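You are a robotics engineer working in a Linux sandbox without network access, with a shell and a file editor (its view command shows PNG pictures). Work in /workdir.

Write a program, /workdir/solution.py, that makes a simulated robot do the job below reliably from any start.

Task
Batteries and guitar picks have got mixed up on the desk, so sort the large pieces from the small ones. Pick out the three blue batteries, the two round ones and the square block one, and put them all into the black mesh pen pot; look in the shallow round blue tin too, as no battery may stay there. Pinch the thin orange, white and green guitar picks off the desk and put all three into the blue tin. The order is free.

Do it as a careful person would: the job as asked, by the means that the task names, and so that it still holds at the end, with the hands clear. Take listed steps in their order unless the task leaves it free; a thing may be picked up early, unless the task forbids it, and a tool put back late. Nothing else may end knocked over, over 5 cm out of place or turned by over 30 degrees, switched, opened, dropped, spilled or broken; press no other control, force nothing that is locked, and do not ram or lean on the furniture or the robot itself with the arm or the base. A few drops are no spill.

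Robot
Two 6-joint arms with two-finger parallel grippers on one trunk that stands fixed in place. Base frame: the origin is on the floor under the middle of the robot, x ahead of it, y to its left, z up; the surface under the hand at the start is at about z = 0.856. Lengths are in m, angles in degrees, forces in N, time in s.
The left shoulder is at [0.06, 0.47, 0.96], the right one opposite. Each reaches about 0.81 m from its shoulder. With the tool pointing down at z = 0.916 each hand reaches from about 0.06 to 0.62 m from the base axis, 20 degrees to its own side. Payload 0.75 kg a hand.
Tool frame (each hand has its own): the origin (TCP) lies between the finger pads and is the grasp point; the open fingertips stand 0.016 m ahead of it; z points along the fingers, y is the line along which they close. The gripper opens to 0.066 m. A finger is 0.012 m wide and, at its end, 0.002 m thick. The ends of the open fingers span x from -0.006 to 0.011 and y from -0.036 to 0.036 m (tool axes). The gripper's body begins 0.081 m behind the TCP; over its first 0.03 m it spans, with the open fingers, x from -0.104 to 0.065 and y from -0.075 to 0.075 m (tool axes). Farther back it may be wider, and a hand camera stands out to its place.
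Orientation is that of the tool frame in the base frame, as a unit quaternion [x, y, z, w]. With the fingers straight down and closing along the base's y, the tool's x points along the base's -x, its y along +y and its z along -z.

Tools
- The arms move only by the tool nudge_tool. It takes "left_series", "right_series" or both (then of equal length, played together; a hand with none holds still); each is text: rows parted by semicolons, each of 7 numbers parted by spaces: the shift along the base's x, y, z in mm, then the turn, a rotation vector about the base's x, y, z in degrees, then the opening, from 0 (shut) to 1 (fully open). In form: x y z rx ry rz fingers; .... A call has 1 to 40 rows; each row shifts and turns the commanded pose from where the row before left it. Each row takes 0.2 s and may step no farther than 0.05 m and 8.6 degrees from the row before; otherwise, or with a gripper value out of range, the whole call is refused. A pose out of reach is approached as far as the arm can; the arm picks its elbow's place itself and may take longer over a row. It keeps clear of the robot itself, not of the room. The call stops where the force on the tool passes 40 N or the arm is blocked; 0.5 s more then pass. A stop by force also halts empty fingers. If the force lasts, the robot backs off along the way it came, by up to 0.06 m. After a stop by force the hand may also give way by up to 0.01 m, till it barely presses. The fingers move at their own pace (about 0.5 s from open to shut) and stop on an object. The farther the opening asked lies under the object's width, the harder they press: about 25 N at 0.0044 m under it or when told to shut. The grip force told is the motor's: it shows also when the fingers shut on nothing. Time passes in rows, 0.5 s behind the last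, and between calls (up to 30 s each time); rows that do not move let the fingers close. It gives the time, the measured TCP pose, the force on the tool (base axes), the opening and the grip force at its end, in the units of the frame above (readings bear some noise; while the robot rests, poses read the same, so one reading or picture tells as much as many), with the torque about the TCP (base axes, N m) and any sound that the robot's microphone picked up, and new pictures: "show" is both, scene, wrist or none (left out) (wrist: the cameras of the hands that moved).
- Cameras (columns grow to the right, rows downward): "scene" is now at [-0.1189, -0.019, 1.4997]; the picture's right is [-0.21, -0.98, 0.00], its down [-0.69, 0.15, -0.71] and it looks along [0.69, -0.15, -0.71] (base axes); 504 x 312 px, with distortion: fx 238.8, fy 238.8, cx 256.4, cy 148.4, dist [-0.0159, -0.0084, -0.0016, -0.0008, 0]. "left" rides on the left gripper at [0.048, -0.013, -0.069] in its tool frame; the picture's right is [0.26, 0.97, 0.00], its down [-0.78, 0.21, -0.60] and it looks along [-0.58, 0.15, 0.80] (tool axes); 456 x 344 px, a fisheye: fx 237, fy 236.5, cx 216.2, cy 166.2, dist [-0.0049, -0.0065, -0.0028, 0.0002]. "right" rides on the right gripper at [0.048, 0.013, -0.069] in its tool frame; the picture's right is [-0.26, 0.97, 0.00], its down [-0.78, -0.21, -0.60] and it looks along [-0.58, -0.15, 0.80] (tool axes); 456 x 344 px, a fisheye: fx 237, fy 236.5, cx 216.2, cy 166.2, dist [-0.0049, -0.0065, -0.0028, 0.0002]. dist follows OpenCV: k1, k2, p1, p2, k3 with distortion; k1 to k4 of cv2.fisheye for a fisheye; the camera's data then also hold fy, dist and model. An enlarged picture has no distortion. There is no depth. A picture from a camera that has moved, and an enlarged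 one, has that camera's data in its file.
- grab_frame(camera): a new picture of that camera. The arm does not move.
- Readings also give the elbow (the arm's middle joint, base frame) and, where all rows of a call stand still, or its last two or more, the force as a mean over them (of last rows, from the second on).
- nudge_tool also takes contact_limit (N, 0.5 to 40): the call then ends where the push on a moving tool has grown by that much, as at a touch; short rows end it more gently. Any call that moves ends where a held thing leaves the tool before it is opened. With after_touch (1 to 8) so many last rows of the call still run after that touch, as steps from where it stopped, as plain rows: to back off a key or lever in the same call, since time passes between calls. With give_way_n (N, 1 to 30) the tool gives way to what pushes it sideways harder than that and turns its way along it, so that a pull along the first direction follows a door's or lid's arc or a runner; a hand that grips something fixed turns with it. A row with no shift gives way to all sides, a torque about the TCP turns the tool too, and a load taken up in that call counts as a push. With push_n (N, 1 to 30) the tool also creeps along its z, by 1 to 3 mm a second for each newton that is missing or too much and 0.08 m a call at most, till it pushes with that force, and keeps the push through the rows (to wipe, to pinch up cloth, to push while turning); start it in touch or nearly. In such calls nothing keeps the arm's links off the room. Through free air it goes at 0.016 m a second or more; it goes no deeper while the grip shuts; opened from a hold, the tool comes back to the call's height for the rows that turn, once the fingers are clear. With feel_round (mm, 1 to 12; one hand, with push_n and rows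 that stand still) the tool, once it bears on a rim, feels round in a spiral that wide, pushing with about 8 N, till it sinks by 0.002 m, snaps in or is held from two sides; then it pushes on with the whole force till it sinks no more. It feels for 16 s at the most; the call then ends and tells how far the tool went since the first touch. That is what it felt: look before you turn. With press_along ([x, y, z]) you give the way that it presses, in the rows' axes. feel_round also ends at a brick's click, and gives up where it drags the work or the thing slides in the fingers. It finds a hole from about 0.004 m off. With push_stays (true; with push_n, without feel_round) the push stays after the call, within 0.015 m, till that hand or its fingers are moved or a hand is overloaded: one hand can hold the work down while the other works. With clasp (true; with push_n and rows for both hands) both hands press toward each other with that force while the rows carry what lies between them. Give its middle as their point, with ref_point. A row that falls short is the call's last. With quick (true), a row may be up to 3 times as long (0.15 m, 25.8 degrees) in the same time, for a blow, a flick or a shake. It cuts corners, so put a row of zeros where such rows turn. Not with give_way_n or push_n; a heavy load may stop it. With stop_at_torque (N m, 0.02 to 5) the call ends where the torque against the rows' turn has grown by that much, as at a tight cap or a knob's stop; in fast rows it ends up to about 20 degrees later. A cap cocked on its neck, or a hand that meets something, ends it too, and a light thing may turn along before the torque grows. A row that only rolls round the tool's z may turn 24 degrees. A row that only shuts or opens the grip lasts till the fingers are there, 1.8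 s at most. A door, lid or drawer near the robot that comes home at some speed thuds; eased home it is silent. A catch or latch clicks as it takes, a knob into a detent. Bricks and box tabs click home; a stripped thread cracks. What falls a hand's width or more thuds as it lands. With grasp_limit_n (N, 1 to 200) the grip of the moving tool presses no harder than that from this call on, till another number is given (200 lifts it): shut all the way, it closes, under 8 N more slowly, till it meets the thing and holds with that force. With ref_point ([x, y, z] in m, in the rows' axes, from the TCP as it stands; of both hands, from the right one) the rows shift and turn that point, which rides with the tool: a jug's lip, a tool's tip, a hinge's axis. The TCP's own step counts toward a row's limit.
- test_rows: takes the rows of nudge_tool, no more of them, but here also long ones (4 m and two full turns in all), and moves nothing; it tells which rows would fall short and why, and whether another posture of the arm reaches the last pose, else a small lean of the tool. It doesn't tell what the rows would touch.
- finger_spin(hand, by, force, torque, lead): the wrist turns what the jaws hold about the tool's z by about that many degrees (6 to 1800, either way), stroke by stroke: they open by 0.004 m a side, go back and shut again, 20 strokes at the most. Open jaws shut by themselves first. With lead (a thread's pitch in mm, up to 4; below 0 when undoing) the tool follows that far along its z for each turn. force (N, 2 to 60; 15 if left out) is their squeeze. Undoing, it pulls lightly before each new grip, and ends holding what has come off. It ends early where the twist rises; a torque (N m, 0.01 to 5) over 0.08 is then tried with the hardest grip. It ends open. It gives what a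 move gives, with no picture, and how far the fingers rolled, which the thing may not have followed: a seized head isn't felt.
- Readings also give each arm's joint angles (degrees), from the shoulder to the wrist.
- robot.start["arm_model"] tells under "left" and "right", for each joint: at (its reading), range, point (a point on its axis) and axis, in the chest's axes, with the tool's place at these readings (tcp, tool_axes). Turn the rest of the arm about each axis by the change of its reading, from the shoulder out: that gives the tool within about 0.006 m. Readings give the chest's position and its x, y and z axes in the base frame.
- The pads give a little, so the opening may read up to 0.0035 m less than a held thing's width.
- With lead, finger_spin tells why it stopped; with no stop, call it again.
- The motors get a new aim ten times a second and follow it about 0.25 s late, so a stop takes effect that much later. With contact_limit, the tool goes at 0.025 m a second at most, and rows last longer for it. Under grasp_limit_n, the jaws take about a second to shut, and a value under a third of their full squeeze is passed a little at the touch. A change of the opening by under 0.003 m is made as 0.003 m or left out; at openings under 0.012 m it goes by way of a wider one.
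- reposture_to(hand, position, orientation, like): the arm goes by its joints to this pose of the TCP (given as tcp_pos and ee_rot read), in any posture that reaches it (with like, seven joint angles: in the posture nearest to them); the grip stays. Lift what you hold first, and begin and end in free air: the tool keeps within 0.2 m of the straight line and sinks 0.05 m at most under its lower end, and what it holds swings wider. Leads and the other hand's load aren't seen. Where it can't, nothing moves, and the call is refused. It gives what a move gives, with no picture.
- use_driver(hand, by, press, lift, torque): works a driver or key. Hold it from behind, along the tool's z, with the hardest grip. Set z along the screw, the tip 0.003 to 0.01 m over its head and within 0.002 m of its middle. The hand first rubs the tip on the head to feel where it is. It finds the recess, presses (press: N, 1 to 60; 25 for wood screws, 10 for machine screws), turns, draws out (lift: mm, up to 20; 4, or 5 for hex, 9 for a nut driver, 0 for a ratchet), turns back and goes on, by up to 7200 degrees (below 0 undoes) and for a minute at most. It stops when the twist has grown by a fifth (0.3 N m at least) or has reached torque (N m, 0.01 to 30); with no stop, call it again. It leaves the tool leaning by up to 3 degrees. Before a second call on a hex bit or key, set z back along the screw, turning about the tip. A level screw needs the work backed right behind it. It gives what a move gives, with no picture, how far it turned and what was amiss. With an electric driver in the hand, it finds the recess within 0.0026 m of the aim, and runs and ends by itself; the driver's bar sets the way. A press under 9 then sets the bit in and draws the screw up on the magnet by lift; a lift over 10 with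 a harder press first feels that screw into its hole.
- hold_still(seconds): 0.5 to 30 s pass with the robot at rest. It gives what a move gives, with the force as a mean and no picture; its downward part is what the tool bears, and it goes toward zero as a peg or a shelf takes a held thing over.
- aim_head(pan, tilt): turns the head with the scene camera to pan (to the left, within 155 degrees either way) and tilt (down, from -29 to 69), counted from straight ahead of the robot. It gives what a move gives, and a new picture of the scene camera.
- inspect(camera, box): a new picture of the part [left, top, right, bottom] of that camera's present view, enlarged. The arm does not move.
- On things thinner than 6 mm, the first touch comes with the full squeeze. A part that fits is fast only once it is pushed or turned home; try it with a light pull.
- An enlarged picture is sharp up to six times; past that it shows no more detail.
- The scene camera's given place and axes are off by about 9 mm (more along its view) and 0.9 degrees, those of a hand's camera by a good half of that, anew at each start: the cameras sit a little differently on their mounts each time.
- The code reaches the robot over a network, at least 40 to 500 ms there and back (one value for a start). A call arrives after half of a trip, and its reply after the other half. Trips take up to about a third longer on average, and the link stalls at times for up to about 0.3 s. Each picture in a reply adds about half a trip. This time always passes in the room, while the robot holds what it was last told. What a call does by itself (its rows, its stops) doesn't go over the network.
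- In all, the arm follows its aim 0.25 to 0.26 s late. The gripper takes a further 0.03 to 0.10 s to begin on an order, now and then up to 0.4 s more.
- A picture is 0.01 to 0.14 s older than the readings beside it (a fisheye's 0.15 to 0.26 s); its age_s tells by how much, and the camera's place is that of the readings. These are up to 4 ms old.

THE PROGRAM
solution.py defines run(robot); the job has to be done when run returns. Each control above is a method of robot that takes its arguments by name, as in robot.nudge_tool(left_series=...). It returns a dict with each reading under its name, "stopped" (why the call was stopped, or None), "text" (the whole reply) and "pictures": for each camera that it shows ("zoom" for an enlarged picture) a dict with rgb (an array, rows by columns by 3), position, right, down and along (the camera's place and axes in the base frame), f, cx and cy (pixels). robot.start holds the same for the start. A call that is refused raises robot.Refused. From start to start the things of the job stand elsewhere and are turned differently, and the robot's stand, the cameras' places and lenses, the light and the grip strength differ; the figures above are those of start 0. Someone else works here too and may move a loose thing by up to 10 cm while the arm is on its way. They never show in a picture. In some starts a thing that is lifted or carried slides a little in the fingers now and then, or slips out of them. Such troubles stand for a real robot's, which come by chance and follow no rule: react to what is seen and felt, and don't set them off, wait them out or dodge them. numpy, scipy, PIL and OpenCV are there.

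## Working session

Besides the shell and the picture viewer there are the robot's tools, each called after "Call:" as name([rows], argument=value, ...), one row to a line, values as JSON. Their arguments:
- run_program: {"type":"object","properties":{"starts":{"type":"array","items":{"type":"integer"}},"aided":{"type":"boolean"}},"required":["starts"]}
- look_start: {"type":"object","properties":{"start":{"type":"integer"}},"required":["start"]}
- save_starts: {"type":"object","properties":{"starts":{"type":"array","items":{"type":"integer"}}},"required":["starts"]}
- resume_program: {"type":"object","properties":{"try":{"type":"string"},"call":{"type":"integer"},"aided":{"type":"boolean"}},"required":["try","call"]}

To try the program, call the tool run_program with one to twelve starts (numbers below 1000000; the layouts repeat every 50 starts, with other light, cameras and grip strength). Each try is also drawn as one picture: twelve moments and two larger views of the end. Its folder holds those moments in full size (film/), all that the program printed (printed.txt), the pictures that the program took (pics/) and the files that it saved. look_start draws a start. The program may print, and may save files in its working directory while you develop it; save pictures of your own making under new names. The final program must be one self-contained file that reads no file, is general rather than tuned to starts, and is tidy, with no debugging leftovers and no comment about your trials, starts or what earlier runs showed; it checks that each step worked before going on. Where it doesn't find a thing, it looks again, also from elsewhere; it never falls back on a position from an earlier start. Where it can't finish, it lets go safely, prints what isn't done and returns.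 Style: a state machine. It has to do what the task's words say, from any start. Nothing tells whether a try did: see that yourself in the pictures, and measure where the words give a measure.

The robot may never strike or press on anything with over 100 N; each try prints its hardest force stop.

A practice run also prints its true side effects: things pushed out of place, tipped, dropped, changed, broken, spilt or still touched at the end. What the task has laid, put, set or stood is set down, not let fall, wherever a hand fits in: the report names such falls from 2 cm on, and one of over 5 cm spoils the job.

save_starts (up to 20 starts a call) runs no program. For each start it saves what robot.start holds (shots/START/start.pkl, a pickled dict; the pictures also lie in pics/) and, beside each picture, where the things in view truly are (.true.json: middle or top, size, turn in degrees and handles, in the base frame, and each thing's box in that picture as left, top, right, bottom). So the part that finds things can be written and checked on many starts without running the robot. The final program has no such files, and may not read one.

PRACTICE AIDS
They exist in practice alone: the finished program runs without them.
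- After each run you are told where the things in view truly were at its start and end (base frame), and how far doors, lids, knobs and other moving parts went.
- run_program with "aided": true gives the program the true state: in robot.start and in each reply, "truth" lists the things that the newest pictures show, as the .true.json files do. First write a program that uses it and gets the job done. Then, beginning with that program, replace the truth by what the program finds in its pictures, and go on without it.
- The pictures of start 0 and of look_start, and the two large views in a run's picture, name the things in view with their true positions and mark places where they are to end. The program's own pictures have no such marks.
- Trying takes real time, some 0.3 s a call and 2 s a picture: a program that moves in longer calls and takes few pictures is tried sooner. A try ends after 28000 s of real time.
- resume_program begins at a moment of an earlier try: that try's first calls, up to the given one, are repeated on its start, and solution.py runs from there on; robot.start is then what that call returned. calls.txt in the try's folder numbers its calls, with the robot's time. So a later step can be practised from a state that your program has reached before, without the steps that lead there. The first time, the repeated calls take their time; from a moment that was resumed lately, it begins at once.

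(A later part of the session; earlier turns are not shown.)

```bash
cd /workdir && wc -l src/*.py && cat src/1_base.py src/3_arm.py
```

```text
  310 src/1_base.py
  317 src/2_things.py
  290 src/3_arm.py
  328 src/4_plan.py
  462 src/5_job.py
 1707 total
"""Sort the batteries into the pen pot and the guitar picks into the tin.

The head camera's enlarged pictures are merged into a map of the desk, and the things are found
on it by fitting their outlines. The arms' readings are too far off for such small things, so each
hand finds its true pose by matching the desk's grain in its own camera against the map. A battery
is grasped from above. A pick is too thin for that: it is slid under the fingertips until its point
stands out over the desk's front edge, and is pinched there by its faces. A state machine
(class Job) fetches one thing after the other and checks every step.

Lengths are in metres and angles in radians. A hand's pose is the point between the ends of its
fingertips together with the tool's axes, both in the map's frame.
"""
import math
from collections import Counter
from dataclasses import dataclass, replace
from enum import Enum, auto
from itertools import product
from typing import Callable, NamedTuple

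import cv2
import numpy as np
from scipy.optimize import least_squares
from scipy.spatial.transform import Rotation

DEG = math.pi / 180
DESK = 0.856
UP = np.array([0.0, 0.0, 1.0])


# ---------------------------------------------------------------------------------------------
# Geometry and pictures

def rotation(vector):
    return cv2.Rodrigues(np.asarray(vector, float))[0]


def rotation_vector(matrix):
    return Rotation.from_matrix(matrix).as_rotvec()


def wrapped(angle):
    return (angle + math.pi) % (2 * math.pi) - math.pi


def distance(a, b):
    return float(np.linalg.norm(np.subtract(a, b)))


def blur(image, sigma):
    return cv2.GaussianBlur(image, (0, 0), sigma)


def sample(image, pixels, outside=np.nan):
    """The image's values at an array (rows, columns, 2) of pixel positions."""
    return cv2.remap(image, pixels.astype(np.float32), None, cv2.INTER_LINEAR, borderValue=(outside,) * 3)


class Pose(NamedTuple):
    tip: np.ndarray
    axes: np.ndarray

    def placed(self, points):
        return points @ self.axes.T + self.tip

    def own(self, points):
        return (points - self.tip) @ self.axes


class View:
    """A picture with its camera's pose and lens (pinhole, or fisheye where `bend` is given)."""

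    def __init__(self, rgb, eye, axes, focal, centre, bend=None):
        self.rgb = rgb.astype(np.float32)
        self.eye, self.axes = np.array(eye, float), axes
        self.focal, self.centre, self.bend = np.array(focal), np.array(centre), bend
        self.clear = np.ones(rgb.shape[:2], bool)       # where it shows the room
        self.band = np.zeros(rgb.shape[:2], bool)       # where it shows the white band under the desk's edge

    @classmethod
    def of(cls, picture):
        u, _, vt = np.linalg.svd(np.stack([picture["right"], picture["down"], picture["along"]], 1))
        bend = picture["dist"] if picture.get("model") == "fisheye" else None
        return cls(picture["rgb"], picture["position"], u @ vt, (picture["f"], picture.get("fy", picture["f"])),
                   (picture["cx"], picture["cy"]), bend)

    def stretch(self, angle):
        square = angle * angle
        return 1 + square * np.polyval(self.bend[::-1], square)

    def project(self, points):
        ray = (points - self.eye) @ self.axes
        if self.bend is None:
            return ray[..., :2] / np.maximum(ray[..., 2:], 1e-6) * self.focal + self.centre
        side = np.hypot(ray[..., :1], ray[..., 1:2]) + 1e-12
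        angle = np.minimum(np.arctan2(side, ray[..., 2:]), 1.5)
        return ray[..., :2] / side * angle * self.stretch(angle) * self.focal + self.centre

    def bearing(self, pixels):
        """Unit rays through pixels, in the camera's axes."""
        flat = (np.asarray(pixels, float) - self.centre) / self.focal
        radius = np.linalg.norm(flat, axis=-1, keepdims=True) + 1e-12
        angle = np.arctan(radius)
        if self.bend is not None:
            for _ in range(6):
                angle = radius / self.stretch(angle)
        return np.concatenate([flat / radius * np.sin(angle), np.cos(angle)], -1)

    def on_level(self, pixels, z=DESK):
        return meet_level(self.eye, self.bearing(pixels) @ self.axes.T, z)

    def silhouette(self, points, margin):
        """Mask of the pixels that a convex body covers, grown by a margin in pixels."""
        mask = np.zeros(self.clear.shape, np.uint8)
        hull = cv2.convexHull(np.round(self.project(points)).astype(np.int32))
        cv2.fillConvexPoly(mask, hull, 1)
        cv2.polylines(mask, [hull], True, 1, 2 * margin + 1)
        return mask > 0


def meet_level(eye, rays, z=DESK):
    """Where rays from the eye meet a level plane below it."""
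    return eye + rays * (z - eye[2]) / np.minimum(rays[..., 2:], -0.02)


class Grid:
    """A raster on the desk; its rows run with x and its columns with y."""

    def __init__(self, corner, shape, pitch):
        self.corner, self.shape, self.pitch = np.array(corner), shape, pitch

    def place(self, cells):
        xy = self.corner + np.asarray(cells, float)[..., ::-1] * self.pitch
        return np.concatenate([xy, np.full(xy.shape[:-1] + (1,), DESK)], -1)

    def points(self):
        return self.place(np.stack(np.meshgrid(np.arange(self.shape[1]), np.arange(self.shape[0])), -1))

    def view(self, rgb, eye):
        """A picture on this raster, as the view of a camera at the eye that looks straight down."""
        axes = np.array([[0.0, 1, 0], [1, 0, 0], [0, 0, -1]])
        focal = (eye[2] - DESK) / self.pitch
        return View(rgb, eye, axes, (focal, focal), (eye[:2] - self.corner)[::-1] / self.pitch)


# ---------------------------------------------------------------------------------------------
# The map of the desk, and finding a hand's camera on it

def grain(gray, valid):
    """The fine pattern of a picture, freed from light and shadow."""
    weight = valid.astype(np.float32)

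    def smooth(image, sigma):
        return blur(image * weight, sigma) / np.maximum(blur(weight, sigma), 1e-3)

    level = np.log(np.where(valid, gray, 0) + 20)
    detail = (smooth(level, 0.8) - smooth(level, 5)) * weight
    return detail / np.sqrt(smooth(detail ** 2, 10) + 0.012 ** 2)


def peak_offset(before, peak, after):
    return (before - after) / (2 * (before - 2 * peak + after) - 1e-9)


class DeskMap:
    """The desk from above at a millimetre a cell, as the head camera sees it."""

    GRID = Grid((0.24, -0.47), (580, 940), 0.001)
    POINTS = GRID.points()

    def __init__(self, robot):
        self.robot = robot
        self.tilt = np.eye(3)
        self.scene = View.of(robot.aim_head(pan=0, tilt=45)["pictures"]["scene"])
        self.tiles = self.view = self.grain = self.known = None
        self.edge = None        # a frame on the front edge, with x into the desk and y along the edge

    def photograph(self):
        corners = self.scene.project(np.array(list(product((0.255, 0.78), (-0.42, 0.40), (DESK,)))))
        low, high = corners.min(0), corners.max(0)
        size = (high - low) / (3, 2) + 10
        self.tiles = []
        for left, top in product(*(np.linspace(low[k], high[k] - size[k], 3 - k) for k in (0, 1))):
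            box = [float(edge) for edge in (left, top, left + size[0], top + size[1])]
            self.tiles.append(View.of(self.robot.inspect(camera="scene", box=box)["pictures"]["zoom"]))
        self.merge()

    def merge(self):
        total, weights = 0, 0
        eye = self.tiles[0].eye
        for tile in self.tiles:
            pixels = tile.project(eye + (self.POINTS - eye) @ self.tilt)
            inset = np.minimum(pixels, np.array(tile.clear.shape[::-1]) - 1 - pixels).min(-1)
            weight = np.clip(inset - 1, 0, 40).astype(np.float32)
            total, weights = total + sample(tile.rgb, pixels, 0) * weight[..., None], weights + weight
        self.view = self.GRID.view(total / np.maximum(weights, 1e-6)[..., None], eye)
        self.view.clear = weights > 0

    def learn(self):
        """Take the desk's front edge and its grain from the present map."""
        self.find_edge()
        self.known = self.view.clear & (self.edge.own(self.POINTS)[..., 0] > 0.001)
        self.grain = grain(self.view.rgb.mean(2), self.known)
        self.mark_band(self.view)

    def mark_band(self, view):
        for y in np.arange(-0.4, 0.4, 0.04):
            band = np.array(list(product((0,), (y, y + 0.04), (0, -0.02))))
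            view.band |= view.silhouette(self.edge.placed(band), 1)

    def find_edge(self):
        """Find the desk's front edge by the white band under it: first its lower border, then its upper one."""
        gray = np.where(self.view.clear, blur(self.view.rgb.mean(2), 0.6), np.nan)
        xs, ys = np.meshgrid(np.arange(0.245, 0.35, 0.00025), np.linspace(-0.25, 0.35, 150))

        def rises(slope):
            lines = np.stack([xs + slope * ys, ys, np.full_like(xs, DESK)], -1)
            return np.nan_to_num(np.gradient(sample(gray, self.view.project(lines)), axis=1))

        slope = max(np.linspace(-0.06, 0.06, 161), key=lambda slope: np.percentile(rises(slope), 25, axis=0).max())
        first = np.percentile(rises(slope), 25, axis=0).argmax() + 28
        steps = np.median(rises(slope), axis=0)[first:first + 40] ** 2
        weights = np.maximum(steps - steps.max() / 3, 0)
        x = xs[0, first:first + 40] @ weights / weights.sum()
        self.edge = Pose(np.array([x, 0, DESK]), rotation(UP * -math.atan(slope)))

    def match(self, view, search, half, count, least):
        """Pairs of a pixel of a hand's view and the place on the map that has the same grain."""
        centre = (view.eye[:2] + 0.05 * view.axes[:2, 2] - self.GRID.corner) / self.GRID.pitch
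        (top, left), (bottom, right) = np.clip([centre - 300, centre + 300], 0, self.GRID.shape).astype(int)
        points = self.POINTS[top:bottom, left:right]
        pixels = view.project(points)
        gray = sample(np.where(view.clear, blur(view.rgb.mean(2), 0.6), np.nan), pixels)
        footprint = ((points - view.eye) ** 2).sum(2) / (view.eye[2] - DESK) / view.focal[0]
        valid = np.isfinite(gray) & (footprint < 0.0035)
        pattern = grain(gray, valid)
        valid &= self.known[top:bottom, left:right]
        whole = cv2.erode(valid.astype(np.uint8), np.ones((2 * half + 1,) * 2, np.uint8), borderValue=0)
        cells = np.argwhere(whole[::10, ::10]) * 10
        seen, places = [], []
        for row, col in cells[np.linspace(0, len(cells) - 1, min(count, len(cells))).astype(int)]:
            patch = pattern[row - half:row + half + 1, col - half:col + half + 1]
            reach = half + search
            first_row, first_col = max(0, top + row - reach), max(0, left + col - reach)
            window = self.grain[first_row:top + row + reach + 1, first_col:left + col + reach + 1]
            scores = cv2.matchTemplate(window, patch, cv2.TM_CCOEFF_NORMED)
            _, best, _, (u, v) = cv2.minMaxLoc(scores)
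            if best > least and 0 < u < scores.shape[1] - 1 and 0 < v < scores.shape[0] - 1:
                seen.append(pixels[row, col])
                places.append((first_col + half + u + peak_offset(*scores[v, u - 1:u + 2]),
                               first_row + half + v + peak_offset(*scores[v - 1:v + 2, u])))
        return np.reshape(seen, (-1, 2)), self.GRID.place(np.reshape(places, (-1, 2)))

    @staticmethod
    def misfit(view, rays, places, change):
        """How far the rays land from their places once the view is turned and shifted."""
        axes = rotation(change[:3]) @ view.axes
        return (meet_level(view.eye + change[3:], rays @ axes.T) - places)[:, :2]

    def adjust(self, view, pixels, places, tolerance, expected, spread):
        """Move the view till the pixels fall on their places, keeping near its expected pose. Returns the errors."""
        rays = view.bearing(pixels)
        so_far = np.concatenate([rotation_vector(view.axes @ expected.axes.T), view.eye - expected.tip])

        def residuals(change):
            errors = self.misfit(view, rays, places, change).ravel() / tolerance
            return np.concatenate([np.sign(errors) * np.sqrt(np.log1p(errors ** 2)), (so_far + change) / spread])

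        change = least_squares(residuals, np.zeros(6), x_scale=[1, 1, 1, 0.1, 0.1, 0.1]).x
        errors = np.linalg.norm(self.misfit(view, rays, places, change), axis=1)
        view.axes, view.eye = rotation(change[:3]) @ view.axes, view.eye + change[3:]
        return errors

    def locate(self, view, gone):
        """Correct the pose of a hand's view. Returns the matched pairs, or None if they are too few.

        The farther the hand has gone since it was last located, the farther off its pose may be.
        """
        expected, spread = Pose(view.eye, view.axes), (0.04 + gone) ** 2 * np.repeat((1.1, 0.35), 3)
        if gone > 0.06:
            pixels, places = self.match(view, search=45, half=18, count=120, least=0.35)
            if len(pixels) < 8:
                return None
            guess = view.on_level(pixels)
            agree = cv2.findHomography(guess[:, :2] * 1000, places[:, :2] * 1000, cv2.RANSAC, 3.0, maxIters=3000)[1]
            self.adjust(view, pixels[agree[:, 0] > 0], places[agree[:, 0] > 0], 0.004, expected, spread)
        for search, share in ((8, 0.35), (4, 0.55)):
            pixels, places = self.match(view, search, half=12, count=250, least=0.45)
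            good = self.adjust(view, pixels, places, 0.001, expected, spread) < 0.0015
            if good.sum() < max(20, share * len(good)):
                view.eye, view.axes = expected
                return None
        return pixels[good], places[good]

    def level(self, sightings):
        """Find the head camera's error in tilt from located hand views, as (view, pixels, places)."""
        eye = self.view.eye
        rays = [view.bearing(pixels) for view, pixels, _ in sightings]

        def residuals(x):
            tilt = rotation([x[0], x[1], 0])
            return 1000 * np.concatenate([
                self.misfit(view, ray, meet_level(eye, (places - eye) @ tilt.T), change).ravel()
                for (view, _, places), ray, change in zip(sightings, rays, x[2:].reshape(-1, 6))])

        x = least_squares(residuals, np.zeros(2 + 6 * len(rays)), loss="cauchy", f_scale=0.5, x_scale="jac").x
        self.tilt = rotation([x[0], x[1], 0]) @ self.tilt
        self.merge()
        self.learn()


# ---------------------------------------------------------------------------------------------
# The gripper's shape, and finding its camera's place on it

TIP = np.array([0.001, 0.0, 0.016])     # the fingertips' ends, from the tool's origin
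FULL_OPENING = 0.066
DOWN = np.diag([-1.0, 1.0, -1.0])


def tool_axes(heading, lean=0.0, roll=0.0, spin=0.0):
    """Fingers that point down, leaning out along the heading and rolled to its left.

    They close across the heading unless they are spun about themselves.
    """
    return rotation(UP * heading) @ rotation([roll, 0, 0]) @ rotation([0, -lean, 0]) @ rotation(UP * spin) @ DOWN


def finger_points(opening, side):
    back = np.linspace(0, 0.09, 16)
    half = np.interp(back, (0, 0.051, 0.073, 0.082), (0.005, 0.0205, 0.029, 0.026))
    inner = opening / 2 + 0.085 * back
    outer = opening / 2 + np.interp(back, (0, 0.055, 0.09), (0.0015, 0.0245, 0.028))
    return np.concatenate([np.stack([k * half, side * y, -back], 1) for k in (-1, 0, 1) for y in (inner, outer)])


def both_fingers(opening):
    return np.concatenate([finger_points(opening, -1), finger_points(opening, 1)])


def plate(x_range, y_half, back):
    return prism(product(np.linspace(*x_range, 5), np.linspace(-y_half, y_half, 7)), -back)


HOUSING = np.concatenate([plate((-0.035, 0.035), 0.075, 0.091), plate((0.035, 0.068), 0.03, 0.082),
                          plate((-0.104, -0.035), 0.045, 0.097), prism(ring(0.045, 12), -0.14, -0.18, -0.216)])


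def fingertip_outline(opening, side):
    """Points and tangents of a fingertip's outline as the hand's camera sees it."""
    outer = np.array([0.005, side * (opening / 2 + 0.00145), 0])
    near = np.array([0.005, side * opening / 2, 0])
    far = np.array([-0.0049, side * (opening / 2 - 0.0001), -0.00045])
    chain = [outer + (0.0037, side * 0.0062, -0.016), outer, near, far, far + (-0.0054, side * 0.0016, -0.016)]
    points, tangents = [], []
    for start, end, count in zip(chain, chain[1:], (14, 2, 12, 12)):
        points.append(start + (np.arange(count)[:, None] + 0.5) / count * (end - start))
        tangents.append(np.tile((end - start) / distance(start, end), (count, 1)))
    return np.concatenate(points), np.concatenate(tangents)


def fit_fingertips(view, opening):
    """Correct a view's pose, given in the hand's frame, by the dark fingertips. Tells whether they fit."""
    gray = view.rgb.mean(2)
    level = np.log(blur(gray, 0.7) + 15)
    zoom = view.focal[0] / 237

    def outline(side):
        points, tangents = fingertip_outline(opening, side)
        pixels = view.project(points)
        normals = (view.project(points + 1e-4 * tangents) - pixels)[:, ::-1] * (1, -1)
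        normals *= np.sign(((pixels - pixels.mean(0)) * normals).sum()) / np.hypot(*normals.T)[:, None]
        return points, pixels, normals

    def solve(errors):
        eye, axes = view.eye, view.axes

        def residuals(x):
            view.eye, view.axes = eye + x[:3], rotation([x[3], 0, x[4]]) @ axes
            return np.concatenate([errors(), x[3:] / 0.002])

        return residuals(least_squares(residuals, np.zeros(5), loss="soft_l1", x_scale=0.01).x)[:-2]

    for reach in (int(34 * zoom), int(6 * zoom)):
        ends, seen = [], []
        for points, pixels, normals in map(outline, (-1, 1)):
            size = (2 * reach + 1,) * 2
            scores = sum(np.tanh((cv2.getRectSubPix(level, size, tuple(pixel + step))
                                  - cv2.getRectSubPix(level, size, tuple(pixel - step))) / 0.7)
                         for pixel, step in zip(pixels, 1.5 * zoom * normals))
            ends.append(points[14:16].mean(0))
            seen.append(pixels[14:16].mean(0) + cv2.minMaxLoc(scores)[3] - reach)
        solve(lambda: 0.2 * (view.project(np.array(ends)) - seen).ravel())
    steps = np.arange(-12, 13) * 0.25 * math.sqrt(zoom)
    for _ in range(2):
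        points, pixels, normals = map(np.concatenate, zip(outline(-1), outline(1)))
        rises = np.maximum(np.diff(sample(gray, pixels[:, None] + steps[:, None] * normals[:, None], 0)), 0)
        edges = (rises ** 2 @ (steps[1:] + steps[:-1]) / 2) / ((rises ** 2).sum(1) + 1e-6)
        sharp = rises.sum(1) > 25
        if sharp.mean() < 0.7:
            return False
        misses = solve(lambda: 3 * (((view.project(points) - pixels) * normals).sum(1) - edges)[sharp]) / 3
    return np.sqrt(np.mean(misses ** 2)) < 0.4 * zoom


# ---------------------------------------------------------------------------------------------
# An arm

UPPER_ARM, FOREARM, HAND = 0.3059, 0.300, 0.200
WRIST_TO_TOOL = np.array([[0.0, 0, 1], [0, 1, 0], [-1, 0, 0]])
JOINT_PLAY = np.array([0.1, 0.8, 0.4, 0.15, 0.15, 0.15]) * DEG     # by which friction holds a joint back


class Trouble(Exception):
    """A step did not go as it should."""


def forearm_axes(joints):
    return rotation(UP * joints[0]) @ rotation([0, joints[2] - joints[1], 0])


def with_wrist(joints, axes):
    """The waist, shoulder and elbow angles given, followed by the wrist angles that give these tool axes."""
    m = forearm_axes(joints).T @ axes @ WRIST_TO_TOOL.T
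    return np.array([*joints[:3], math.atan2(m[1, 0], -m[2, 0]), math.acos(np.clip(m[0, 0], -1, 1)),
                     math.atan2(m[0, 1], m[0, 2])])


def eased(count):
    steps = np.arange(1, count + 1) / count
    return steps * steps * (3 - 2 * steps)


class Arm:
    def __init__(self, robot, side, desk):
        self.robot, self.side, self.desk = robot, side, desk
        self.sign = 1 if side == "left" else -1
        self.shoulder = np.array([0.06, 0.47 * self.sign, 0.96])
        self.reply = robot.start
        self.spin = self.sign * 90 * DEG                    # for a pinch by the faces, with the camera high
        self.grip = 1.0
        self.play = np.zeros(6)                             # from -1 to 1: the way each joint last went
        self.shift, self.turn = np.zeros(3), np.eye(3)      # from the pose as read to the true one
        self.load = None                                    # corners of the held thing, in the hand's frame
        self.pairs = None                                   # grain matches of the latest view
        self.fixed = Pose(np.zeros(3), DOWN)                # the pose as read when the hand was last located
        view, read = View.of(robot.start["pictures"][side]), self.read()
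        self.camera = Pose(read.own(view.eye), read.axes.T @ view.axes)

    def read(self):
        axes = Rotation.from_quat(self.reply[self.side + "_ee_rot"]).as_matrix()
        return Pose(self.reply[self.side + "_tcp_pos"] + axes @ TIP, axes)

    def pose(self):
        return self.corrected(self.read())

    def corrected(self, read):
        return Pose(read.tip + self.shift, self.turn @ read.axes)

    @property
    def opening(self):
        return self.reply[self.side + "_gripper_width"]

    def heading_to(self, place):
        return math.atan2(place[1] - self.shoulder[1], place[0] - self.shoulder[0])

    def wrist(self, pose):
        """The wrist's centre, from the shoulder."""
        return pose.tip - self.shift - self.turn.T @ pose.axes @ (TIP + UP * HAND) - self.shoulder

    def stretch(self, pose):
        return float(np.linalg.norm(self.wrist(pose)))

    def joints(self, pose):
        x, y, z = self.wrist(pose)
        span = min(math.hypot(x, y, z), 0.595)
        rise = math.acos((UPPER_ARM ** 2 + span ** 2 - FOREARM ** 2) / (2 * UPPER_ARM * span))
        bend = math.acos((span ** 2 - UPPER_ARM ** 2 - FOREARM ** 2) / (2 * UPPER_ARM * FOREARM))
        return with_wrist([math.atan2(y, x), math.atan2(z, math.hypot(x, y)) + rise, bend], self.turn.T @ pose.axes)

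    def tool(self, joints):
        """The tool's origin and axes, as they would be read at these joint angles."""
        forearm = forearm_axes(joints)
        axes = (forearm @ rotation([joints[3], 0, 0]) @ rotation([0, joints[4], 0]) @ rotation([joints[5], 0, 0])
                @ WRIST_TO_TOOL)
        elbow = rotation(UP * joints[0]) @ [UPPER_ARM * math.cos(joints[1]), 0, UPPER_ARM * math.sin(joints[1])]
        return self.shoulder + elbow + FOREARM * forearm[:, 0] + HAND * axes[:, 2], axes

    def pose_at(self, joints):
        origin, axes = self.tool(joints)
        return self.corrected(Pose(origin + axes @ TIP, axes))

    def lifted(self, joints, rise, fold=0.0):
        """These angles with the arm raised at the shoulder and drawn in at the elbow, the tool turned as before."""
        return with_wrist(joints[:3] + (0, rise + fold / 2, fold), self.tool(joints)[1])

    def play_rows(self, rows, look):
        """Send rows of shifts and turns; with look, returns the located view at their end."""
        rows = list(rows) + [np.zeros(6)] * (2 if look else 1)
        for first in range(0, len(rows), 40):
            series = ";".join(" ".join("%.3f" % value for value in (*row[:3] * 1000, *row[3:] / DEG, self.grip))
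                              for row in rows[first:first + 40])
            show = "wrist" if look and first + 40 >= len(rows) else "none"
            before = self.opening
            self.reply = self.robot.nudge_tool(**{self.side + "_series": series}, show=show)
            stopped = self.reply["stopped"] or ""
            if stopped:
                self.play[:] = 0
            if self.load is not None and ("left the tool" in stopped or self.opening < min(before - 0.005, 0.008)):
                self.load = None
                raise Trouble("the %s hand has lost its load" % self.side)
            if stopped:
                raise Trouble("the %s arm was %s" % (self.side, stopped))
        return self.locate(self.reply["pictures"][self.side]) if look else None

    def follow(self, path, look=False):
        """Go through joint angles, a row each, leading every joint by its play in the way that it goes."""
        here = self.joints(self.pose())
        origin, axes = self.tool(here + self.play * JOINT_PLAY)
        rows = []
        for joints in path:
            self.play = np.clip(self.play + (joints - here) / (0.04 * DEG), -1, 1)
            next_origin, next_axes = self.tool(joints + self.play * JOINT_PLAY)
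            shift, turn = next_origin - origin, rotation_vector(next_axes @ axes.T)
            parts = 1 + int(max(np.linalg.norm(shift) / 0.048, np.linalg.norm(turn) / (8.4 * DEG)))
            rows += [np.concatenate([shift, turn]) / parts] * parts
            here, origin, axes = joints, next_origin, next_axes
        return self.play_rows(rows, look)

    def swing(self, stops, look=False):
        """Go by the joints through these angles, easing in and out of each."""
        here, path = self.joints(self.pose()), []
        for stop in stops:
            start, end = self.pose_at(here), self.pose_at(stop)
            count = 2 + int(max(distance(start.tip, end.tip) / 0.026, np.abs(stop - here).max() / (5.5 * DEG)))
            path += [here + share * (stop - here) for share in eased(count)]
            here = stop
        return self.follow(path, look)

    def glide(self, *poses, look=False, pace=0.008):
        """Go slowly and straight from pose to pose."""
        path = []
        for (tip, axes), goal in zip((self.pose(), *poses), poses):
            turn = rotation_vector(goal.axes @ axes.T)
            count = 2 + int(max(distance(tip, goal.tip) / pace, np.linalg.norm(turn) / (3 * DEG)))
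            path += [self.joints(Pose(tip + share * (goal.tip - tip), rotation(share * turn) @ axes))
                     for share in eased(count)]
        return self.follow(path, look)

    def settle(self, goal, tolerance):
        """Glide to a pose, and again while the hand falls short but is not blocked. Returns the distance left."""
        left = math.inf
        for _ in range(3):
            self.glide(goal)
            before, left = left, distance(self.pose().tip, goal.tip)
            if left < tolerance or left > max(0.8 * before, 0.008):
                break
        return left

    def set_opening(self, opening):
        """The opening that the fingers take with the next move."""
        self.grip = float(np.clip(opening / FULL_OPENING, 0, 1))

    def work_fingers(self, opening):
        self.set_opening(opening)
        self.play_rows([np.zeros(6)] * 3, look=False)

    def locate(self, picture):
        """Turn a picture of the hand's camera into a view on the map, and correct the hand's pose by it."""
        view, pose, read = View.of(picture), self.pose(), self.read()
        view.eye, view.axes = pose.placed(self.camera.tip), pose.axes @ self.camera.axes
        rows, columns = np.indices(view.clear.shape)
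        view.clear = np.hypot(columns - view.centre[0], rows - view.centre[1]) < 230
        for part in (finger_points(self.opening, -1), finger_points(self.opening, 1), self.load):
            if part is not None:
                view.clear &= ~view.silhouette(pose.placed(part), 8)
        gone = distance(read.tip, self.fixed.tip) + 0.1 * distance(read.axes, self.fixed.axes)
        self.pairs = self.desk.locate(view, gone)
        if self.pairs is not None:
            self.fixed = read
            axes = view.axes @ self.camera.axes.T
            self.shift, self.turn = view.eye - axes @ self.camera.tip - read.tip, axes @ read.axes.T
        self.desk.mark_band(view)
        return view

    def look(self):
        return self.locate(self.robot.grab_frame(camera=self.side)["pictures"][self.side])

    def calibrate(self):
        """Find where the camera sits on the hand, from the open fingertips against the desk."""
        view = View.of(self.robot.start["pictures"][self.side])
        view.eye, view.axes = self.camera
        middle = view.project(np.array([0, 0, -0.003]))
        box = [float(edge) for edge in (*middle - 120, *middle + 120)]
        view = View.of(self.robot.inspect(camera=self.side, box=box)["pictures"]["zoom"])
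        view.eye, view.axes = self.camera
        fits = fit_fingertips(view, self.opening)
        if fits:
            self.camera = Pose(view.eye, view.axes)
        return fits
```

```bash
cd /workdir && cat src/2_things.py
```

```text
# ---------------------------------------------------------------------------------------------
# The things of the job, and finding them in a view

@dataclass(frozen=True, eq=False)
class Shape:
    """One way that a thing can rest, in its own frame, which has its origin under its middle."""

    faces: tuple             # corners of each convex part that bears the thing's colour
    body: np.ndarray         # corners of all that it may take up
    half: tuple              # seen from above it fits in this rectangle ...
    radius: float            # ... grown by this radius
    yaws: int = 1            # steps of 15 degrees until it looks the same again
    grips: tuple = ()        # (direction to close along, width there, cost)
    grip_height: float = 0.0

    @property
    def height(self):
        return self.body[:, 2].max()


def ring(radius, count=32):
    angles = np.linspace(0, 2 * math.pi, count, endpoint=False)
    return radius * np.stack([np.cos(angles), np.sin(angles)], 1)


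def prism(outline, *heights):
    return np.array([(x, y, z) for x, y in outline for z in heights])


def cup_shape(radius, *bands):
    """A cup is known by the solid bands of its wall, each given by its lower and upper height."""
    return Shape(tuple(prism(ring(radius), *band) for band in bands), prism(ring(radius), 0, bands[-1][1]),
                 (0, 0), radius)


def cell_shape():
    """A round battery is known by its blue sleeve; its bare cap may be at either end."""
    def rod(length):
        return prism(ring(0.007, 16) + (0, 0.007), -length / 2, length / 2)[:, [2, 0, 1]]

    return Shape((rod(0.037),), rod(0.060), (0.023, 0), 0.007, 12, ((90 * DEG, 0.014, 0),), 0.0035)


def block_shape(length, width, height, grip_height):
    outline = np.array(list(product((-0.5, 0.5), repeat=2))) * (length, width)
    grips = ((90 * DEG, width, 0), (0, length, 0.5 if length < 0.03 else 6))
    return Shape((prism(outline, 0, height),), prism(outline * 1.05, 0, height + 0.003),
                 (length / 2, width / 2), 0.001, 12, grips, grip_height)


def pick_shape(side):
    """A pick on one side (1) or the other (-1), with its point along x."""
    radii = np.array([17.5, 13.9, 11.2, 9.8, 9.3, 9.4, 10.4, 12.3, 15.0, 15.3, 13.8, 12.3,
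                      11.6, 12.0, 12.7, 13.1, 13.3, 12.8, 11.9, 11.0, 10.6, 11.0, 12.1, 14.7]) / 1000
    corners = prism(ring(1, 24) * radii[:, None] * (1, side), 0, 0.0012)
    return Shape((corners,), corners, (0, 0), 0.015, 24)


@dataclass(frozen=True, eq=False)
class Kind:
    name: str
    shapes: tuple
    colour: Callable         # a measure made of red, green and blue ...
    level: float             # ... that is over this on the thing
    step: float              # ... and lower by this much or more around it
    least: float             # the score that counts as found ...
    again: float             # ... and as still there, in a hand's view
    spot: tuple = None       # size and height of the patch that stands out most; the pot is sought by its rings
    slack: float = 0.01      # how far that patch may be off the thing's middle
    plain: bool = False      # it has one even colour
    count: int = 1


def darkness(red, green, blue):
    """High on what is solid and black, or blue like the pot's contents; a mesh's wires are too thin to count."""
    return -np.log(cv2.morphologyEx(red, cv2.MORPH_CLOSE, np.ones((3, 3))) + 15)


def tealness(red, green, blue):
    return (green + blue - 2 * red) / (green + blue + 30)


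def blueness(red, green, blue):
    """High on the batteries' blue, but not on the tin's, which is greener."""
    return (blue - np.maximum(red, green) - 0.5 * np.abs(green - red)) / (np.maximum(blue, red) + 25)


def pick_kind(name, colour, level, step):
    return Kind(name + " pick", (pick_shape(-1), pick_shape(1)), colour, level, step, 0.7, 0.5, (0.004, 0), 0.006,
                plain=True)


MAP_SCALES = (1, 0.985, 1.015)      # the head camera's height is not known any better
POT = Kind("pen pot", tuple(cup_shape(0.0404 * scale, (0, 0.01), (0.0905 * scale, 0.0982 * scale))
                            for scale in MAP_SCALES), darkness, -5.0, 0.15, 0.55, 0.5)
TIN = Kind("tin", (cup_shape(0.040, (0, 0.022)),), tealness, 0.2, 0.25, 0.6, 0.45, (0.02, 0.011), 0.024)
CELL = Kind("round battery", (cell_shape(),), blueness, 0.08, 0.15, 0.6, 0.25, (0.007, 0.007), 0.016, count=2)
BLOCK = Kind("block battery", (block_shape(0.026, 0.017, 0.045, 0.028), block_shape(0.045, 0.026, 0.017, 0.005),
                               block_shape(0.045, 0.017, 0.026, 0.008)),
             blueness, 0.1, 0.15, 0.7, 0.5, (0.011, 0.018), 0.02)
BATTERIES = (CELL, BLOCK)
ORANGE = pick_kind("orange", lambda red, green, blue: 0.7 * red + 0.3 * green - blue, 50, 35)
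GREEN = pick_kind("green", lambda red, green, blue: green - np.maximum(red, blue), 30, 40)
WHITE = pick_kind("white", lambda red, green, blue: np.minimum(blue, red + 15), 80, 16)
PICKS = (ORANGE, GREEN, WHITE)
WALL = {POT: 0.005, TIN: 0.002}
TIN_FLOOR = DESK + 0.004


@dataclass(frozen=True, eq=False)
class Thing:
    kind: Kind
    shape: Shape
    place: np.ndarray        # under its middle
    yaw: float = 0.0
    score: float = 0.0

    def placed(self, points):
        return points @ rotation(UP * self.yaw).T + self.place

    def body(self):
        return self.placed(self.shape.body)

    def apart(self, other):
        return distance(self.place[:2], other.place[:2])

    def inside(self, cup):
        return cup is not None and self.apart(cup) < cup.shape.radius


def best_of(things):
    return max(things, key=lambda thing: thing.score, default=None)


def outline_of(corners):
    """Evenly spaced points round a polygon of pixels, and the outward normals there."""
    sides = np.roll(corners, -1, 0) - corners
    lengths = np.hypot(*sides.T) + 1e-6
    ends = np.cumsum(lengths)
    stops = (np.arange(48) + 0.5) / 48 * ends[-1]
    side = np.searchsorted(ends, stops)
    along = sides[side] / lengths[side, None]
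    return corners[side] + along * (stops - ends[side] + lengths[side])[:, None], along[:, ::-1] * (1, -1)


class Finder:
    """Fits things of one kind to a view by the step in colour along their outline."""

    SEED_PITCH = 0.002
    SEED_POINTS = Grid((0.27, -0.45), (235, 440), SEED_PITCH).points()

    def __init__(self, view, kind, pot=None, tin=None, shaded=False):
        self.view, self.kind, self.tin = view, kind, tin
        self.level = kind.level - shaded * kind.step
        self.image = blur(kind.colour(*cv2.split(view.rgb)), 0.6)
        self.image[~view.clear | view.band & (kind is WHITE)] = np.nan
        in_the_way = tin if kind is POT else None if kind is TIN else pot
        if in_the_way is not None:
            self.image[view.silhouette(in_the_way.body(), 1)] = np.nan

    def corners(self, thing, face):
        """The polygon that a face of a thing fills in the view; a round battery's sleeve has no ends to it."""
        if thing.kind is not CELL:
            return cv2.convexHull(self.view.project(thing.placed(face)).astype(np.float32))[:, 0]
        end, radius, _ = face.max(0)
        _, y, z = (self.view.eye - thing.place) @ rotation(UP * thing.yaw)
        angles = math.atan2(z - radius, y) + np.linspace(-90, 90, 9) * DEG
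        arc = radius * np.stack([np.cos(angles), 1 + np.sin(angles)], 1)
        sleeve = np.concatenate([prism(arc, end), prism(arc[::-1], -end)])[:, [2, 0, 1]]
        return self.view.project(thing.placed(sleeve))

    def probes(self, thing):
        """Pixels on three rings (well inside, inside and outside the outline), and pixels per metre."""
        edge, outward = np.concatenate([outline_of(self.corners(thing, face)) for face in thing.shape.faces], axis=1)
        depth = self.view.eye - thing.place
        scale = self.view.focal[0] / (depth[2] if self.view.bend is None else np.linalg.norm(depth))
        outward *= max(1.4, 0.0012 * scale)
        return np.concatenate([edge - 2.5 * outward, edge - outward, edge + outward]), scale

    def rate(self, probes):
        """For each row of probes: near 1 on the thing, near 0 elsewhere or where most of it is hidden."""
        kind = self.kind
        deep, inside, outside = np.split(sample(self.image, probes), 3, axis=1)
        marks = np.tanh((inside - outside - 1.5 * kind.plain * np.abs(inside - deep)) / kind.step)
        seen = np.maximum(np.isfinite(marks).sum(1), 0.42 * marks.shape[1])
        return np.nansum(marks, 1) / seen * np.minimum(2 * (deep > self.level).sum(1) / seen, 1)

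    def rated(self, thing):
        return replace(thing, score=float(self.rate(self.probes(thing)[0][None])[0]))

    def in_sight(self, thing):
        """The share of the thing's outline that the view can show."""
        return np.isfinite(sample(self.image, self.probes(thing)[0][None])).mean()

    def moved(self, thing, xy, yaw):
        in_tin = self.tin is not None and self.kind not in WALL and distance(xy, self.tin.place[:2]) < 0.036
        return replace(thing, place=np.append(xy, TIN_FLOOR if in_tin else DESK), yaw=yaw)

    def slide(self, thing, slack):
        """The best place within the slack, without turning the thing."""
        probes, scale = self.probes(thing)
        steps = np.arange(-slack, slack + 1e-6, 0.001 if thing.shape.yaws == 1 else 0.002) * scale
        shifts = np.stack(np.meshgrid(steps, steps), -1).reshape(-1, 1, 2)
        scores = self.rate(probes + shifts)
        middle = thing.place + UP * thing.shape.height / 2
        place = self.view.on_level(self.view.project(middle) + shifts[scores.argmax(), 0], middle[2])
        return replace(self.moved(thing, place[:2], thing.yaw), score=scores.max())

    def polish(self, thing):
        best = self.rated(thing)
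        moves = np.concatenate([np.eye(3), -np.eye(3)]) * (1, 1, 60)
        for step in (0.002, 0.001, 0.0005, 0.00025):
            for _ in range(6):
                better = best_of(self.rated(self.moved(best, best.place[:2] + move[:2], best.yaw + move[2]))
                                 for move in moves * step if best.shape.yaws > 1 or not move[2])
                if better.score <= best.score:
                    break
                best = better
        return best

    def refit(self, thing):
        """The thing again, close to where it is taken to be."""
        return best_of([self.polish(thing), self.polish(self.slide(thing, 0.008))])

    def fits_at(self, xy):
        """For each shape of the kind, the best fit about a place."""
        fits = []
        for shape in self.kind.shapes:
            rough = [self.slide(self.moved(Thing(self.kind, shape, None), xy, k * 15 * DEG), self.kind.slack)
                     for k in range(shape.yaws)]
            rough.sort(key=lambda fit: -fit.score)
            fits.append(best_of(map(self.polish, rough[:2])))
        return fits

    def ring_seeds(self):
        """The places where a cup's bands stand out most, each as a ring at its own height."""
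        shape, points = self.kind.shapes[0], self.SEED_POINTS
        beyond = np.hypot(*np.mgrid[-26:27, -26:27]) * self.SEED_PITCH - shape.radius
        on, around = np.exp(-((beyond + 0.0015) / 0.002) ** 2), np.exp(-((beyond - 0.006) / 0.003) ** 2)
        stands_out = 0
        for face in shape.faces:
            plan = sample(self.image, self.view.project(points + UP * face[:, 2].mean()))
            stands_out += cv2.filter2D(np.nan_to_num(plan, nan=self.kind.level), -1,
                                       on / on.sum() - around / around.sum(), borderType=cv2.BORDER_REPLICATE)
        peaks = stands_out == cv2.dilate(stands_out, np.ones((11, 11)))
        return points[peaks][np.argsort(-stands_out[peaks])[:3], :2]

    def seeds(self):
        """The places where the kind's colour stands out most."""
        view, kind, points = self.view, self.kind, self.SEED_POINTS
        plan = sample(self.image, view.project(points))
        valid = np.isfinite(plan) & (np.linalg.norm(points - view.eye, axis=2) < 3 * (view.eye[2] - DESK))
        plan = np.where(valid, np.maximum(plan, kind.level), np.float32(kind.level))
        sigma = kind.spot[0] / self.SEED_PITCH
        mean, around = blur(plan, sigma), blur(plan, 3 * sigma)
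        if kind.plain:
            stands_out = mean - 0.4 * around - 2 * np.sqrt(np.maximum(blur(plan ** 2, sigma) - mean ** 2, 0))
        else:
            stands_out = mean - around
        peaks = stands_out == cv2.dilate(stands_out, np.ones((int(4 * sigma) | 1,) * 2))
        peaks &= valid & (mean > kind.level + 0.03 * kind.step)
        best = points[peaks][np.argsort(-stands_out[peaks])[:16]]
        return meet_level(view.eye, best - view.eye, DESK + kind.spot[1])[:, :2]

    def is_doubtful(self, thing):
        """Whether a battery's fit may lie on something else that is blue, such as a cable or its plug.

        It may where it is poorly seen, where little of it is blue, or where the blue runs on beyond a round one.
        """
        view = self.view
        if self.in_sight(thing) < 0.8 or view.bend is not None and distance(view.eye, thing.place) > 0.34:
            return True
        covered = self.image[view.silhouette(thing.placed(thing.shape.faces[0]), 0)]
        if (covered > self.kind.level).sum() < 0.3 * covered.size:
            return True
        if thing.kind is not CELL or thing.inside(self.tin):
            return False
        along, across = np.meshgrid(np.linspace(-0.042, 0.042, 85), np.linspace(-0.02, 0.02, 41))
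        points = thing.placed(np.stack([along, across, np.full_like(along, 0.005)], -1))
        strip, middle = np.nan_to_num(sample(self.image, view.project(points))), np.s_[14:27, 27:58]
        blue = strip > max(0.35 * np.percentile(strip[middle], 80), 0.12)
        patches = cv2.connectedComponents(blue.astype(np.uint8))[1]
        return np.intersect1d(patches[middle], patches[:, [0, -1]]).any()

    def search(self):
        """All good fits of the kind in the view."""
        seeds = self.seeds() if self.kind.spot else self.ring_seeds()
        fits = [fit for xy in seeds for fit in self.fits_at(xy) if fit.score > self.kind.least]
        return [fit for fit in fits if not (self.kind in BATTERIES and self.is_doubtful(fit))]


def steadied(cell, fit):
    """A round battery's place after a new fit; a hand sees it end on, so the fit says little along it."""
    axes = rotation(UP * cell.yaw)
    shift = (fit.place - cell.place) @ axes
    if abs(shift[0]) > 0.016 or abs(shift[1]) > 0.004:
        return fit
    return replace(fit, place=cell.place + axes @ (shift * (0.1, 0.5, 1)), yaw=0.7 * cell.yaw + 0.3 * fit.yaw)


def find_loose_things(view, kinds, pot, tin, edge):
    """Batteries and picks of these kinds on the desk, outside the pot; each spot in the view goes to what fits best."""
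    def merit(fit):
        return fit.score + 0.12 * (fit.shape is BLOCK.shapes[0])

    rivals = [*BATTERIES, *(kind for kind in kinds if kind in PICKS)]
    found = []
    for fit in sorted((fit for kind in rivals for fit in Finder(view, kind, pot, tin).search()), key=merit)[::-1]:
        middle = np.round(view.project(fit.body().mean(0))).astype(int)
        column, row = np.clip(middle, 0, np.array(view.clear.shape[::-1]) - 1)
        taken = any(view.silhouette(other.placed(other.shape.faces[0]), 2)[row, column] for other in found)
        loose = edge.own(fit.place)[0] > -0.002 and not fit.inside(pot)
        if loose and not taken and sum(other.kind is fit.kind for other in found) < fit.kind.count:
            found.append(fit)
    return [thing for thing in found if thing.kind in kinds]
```

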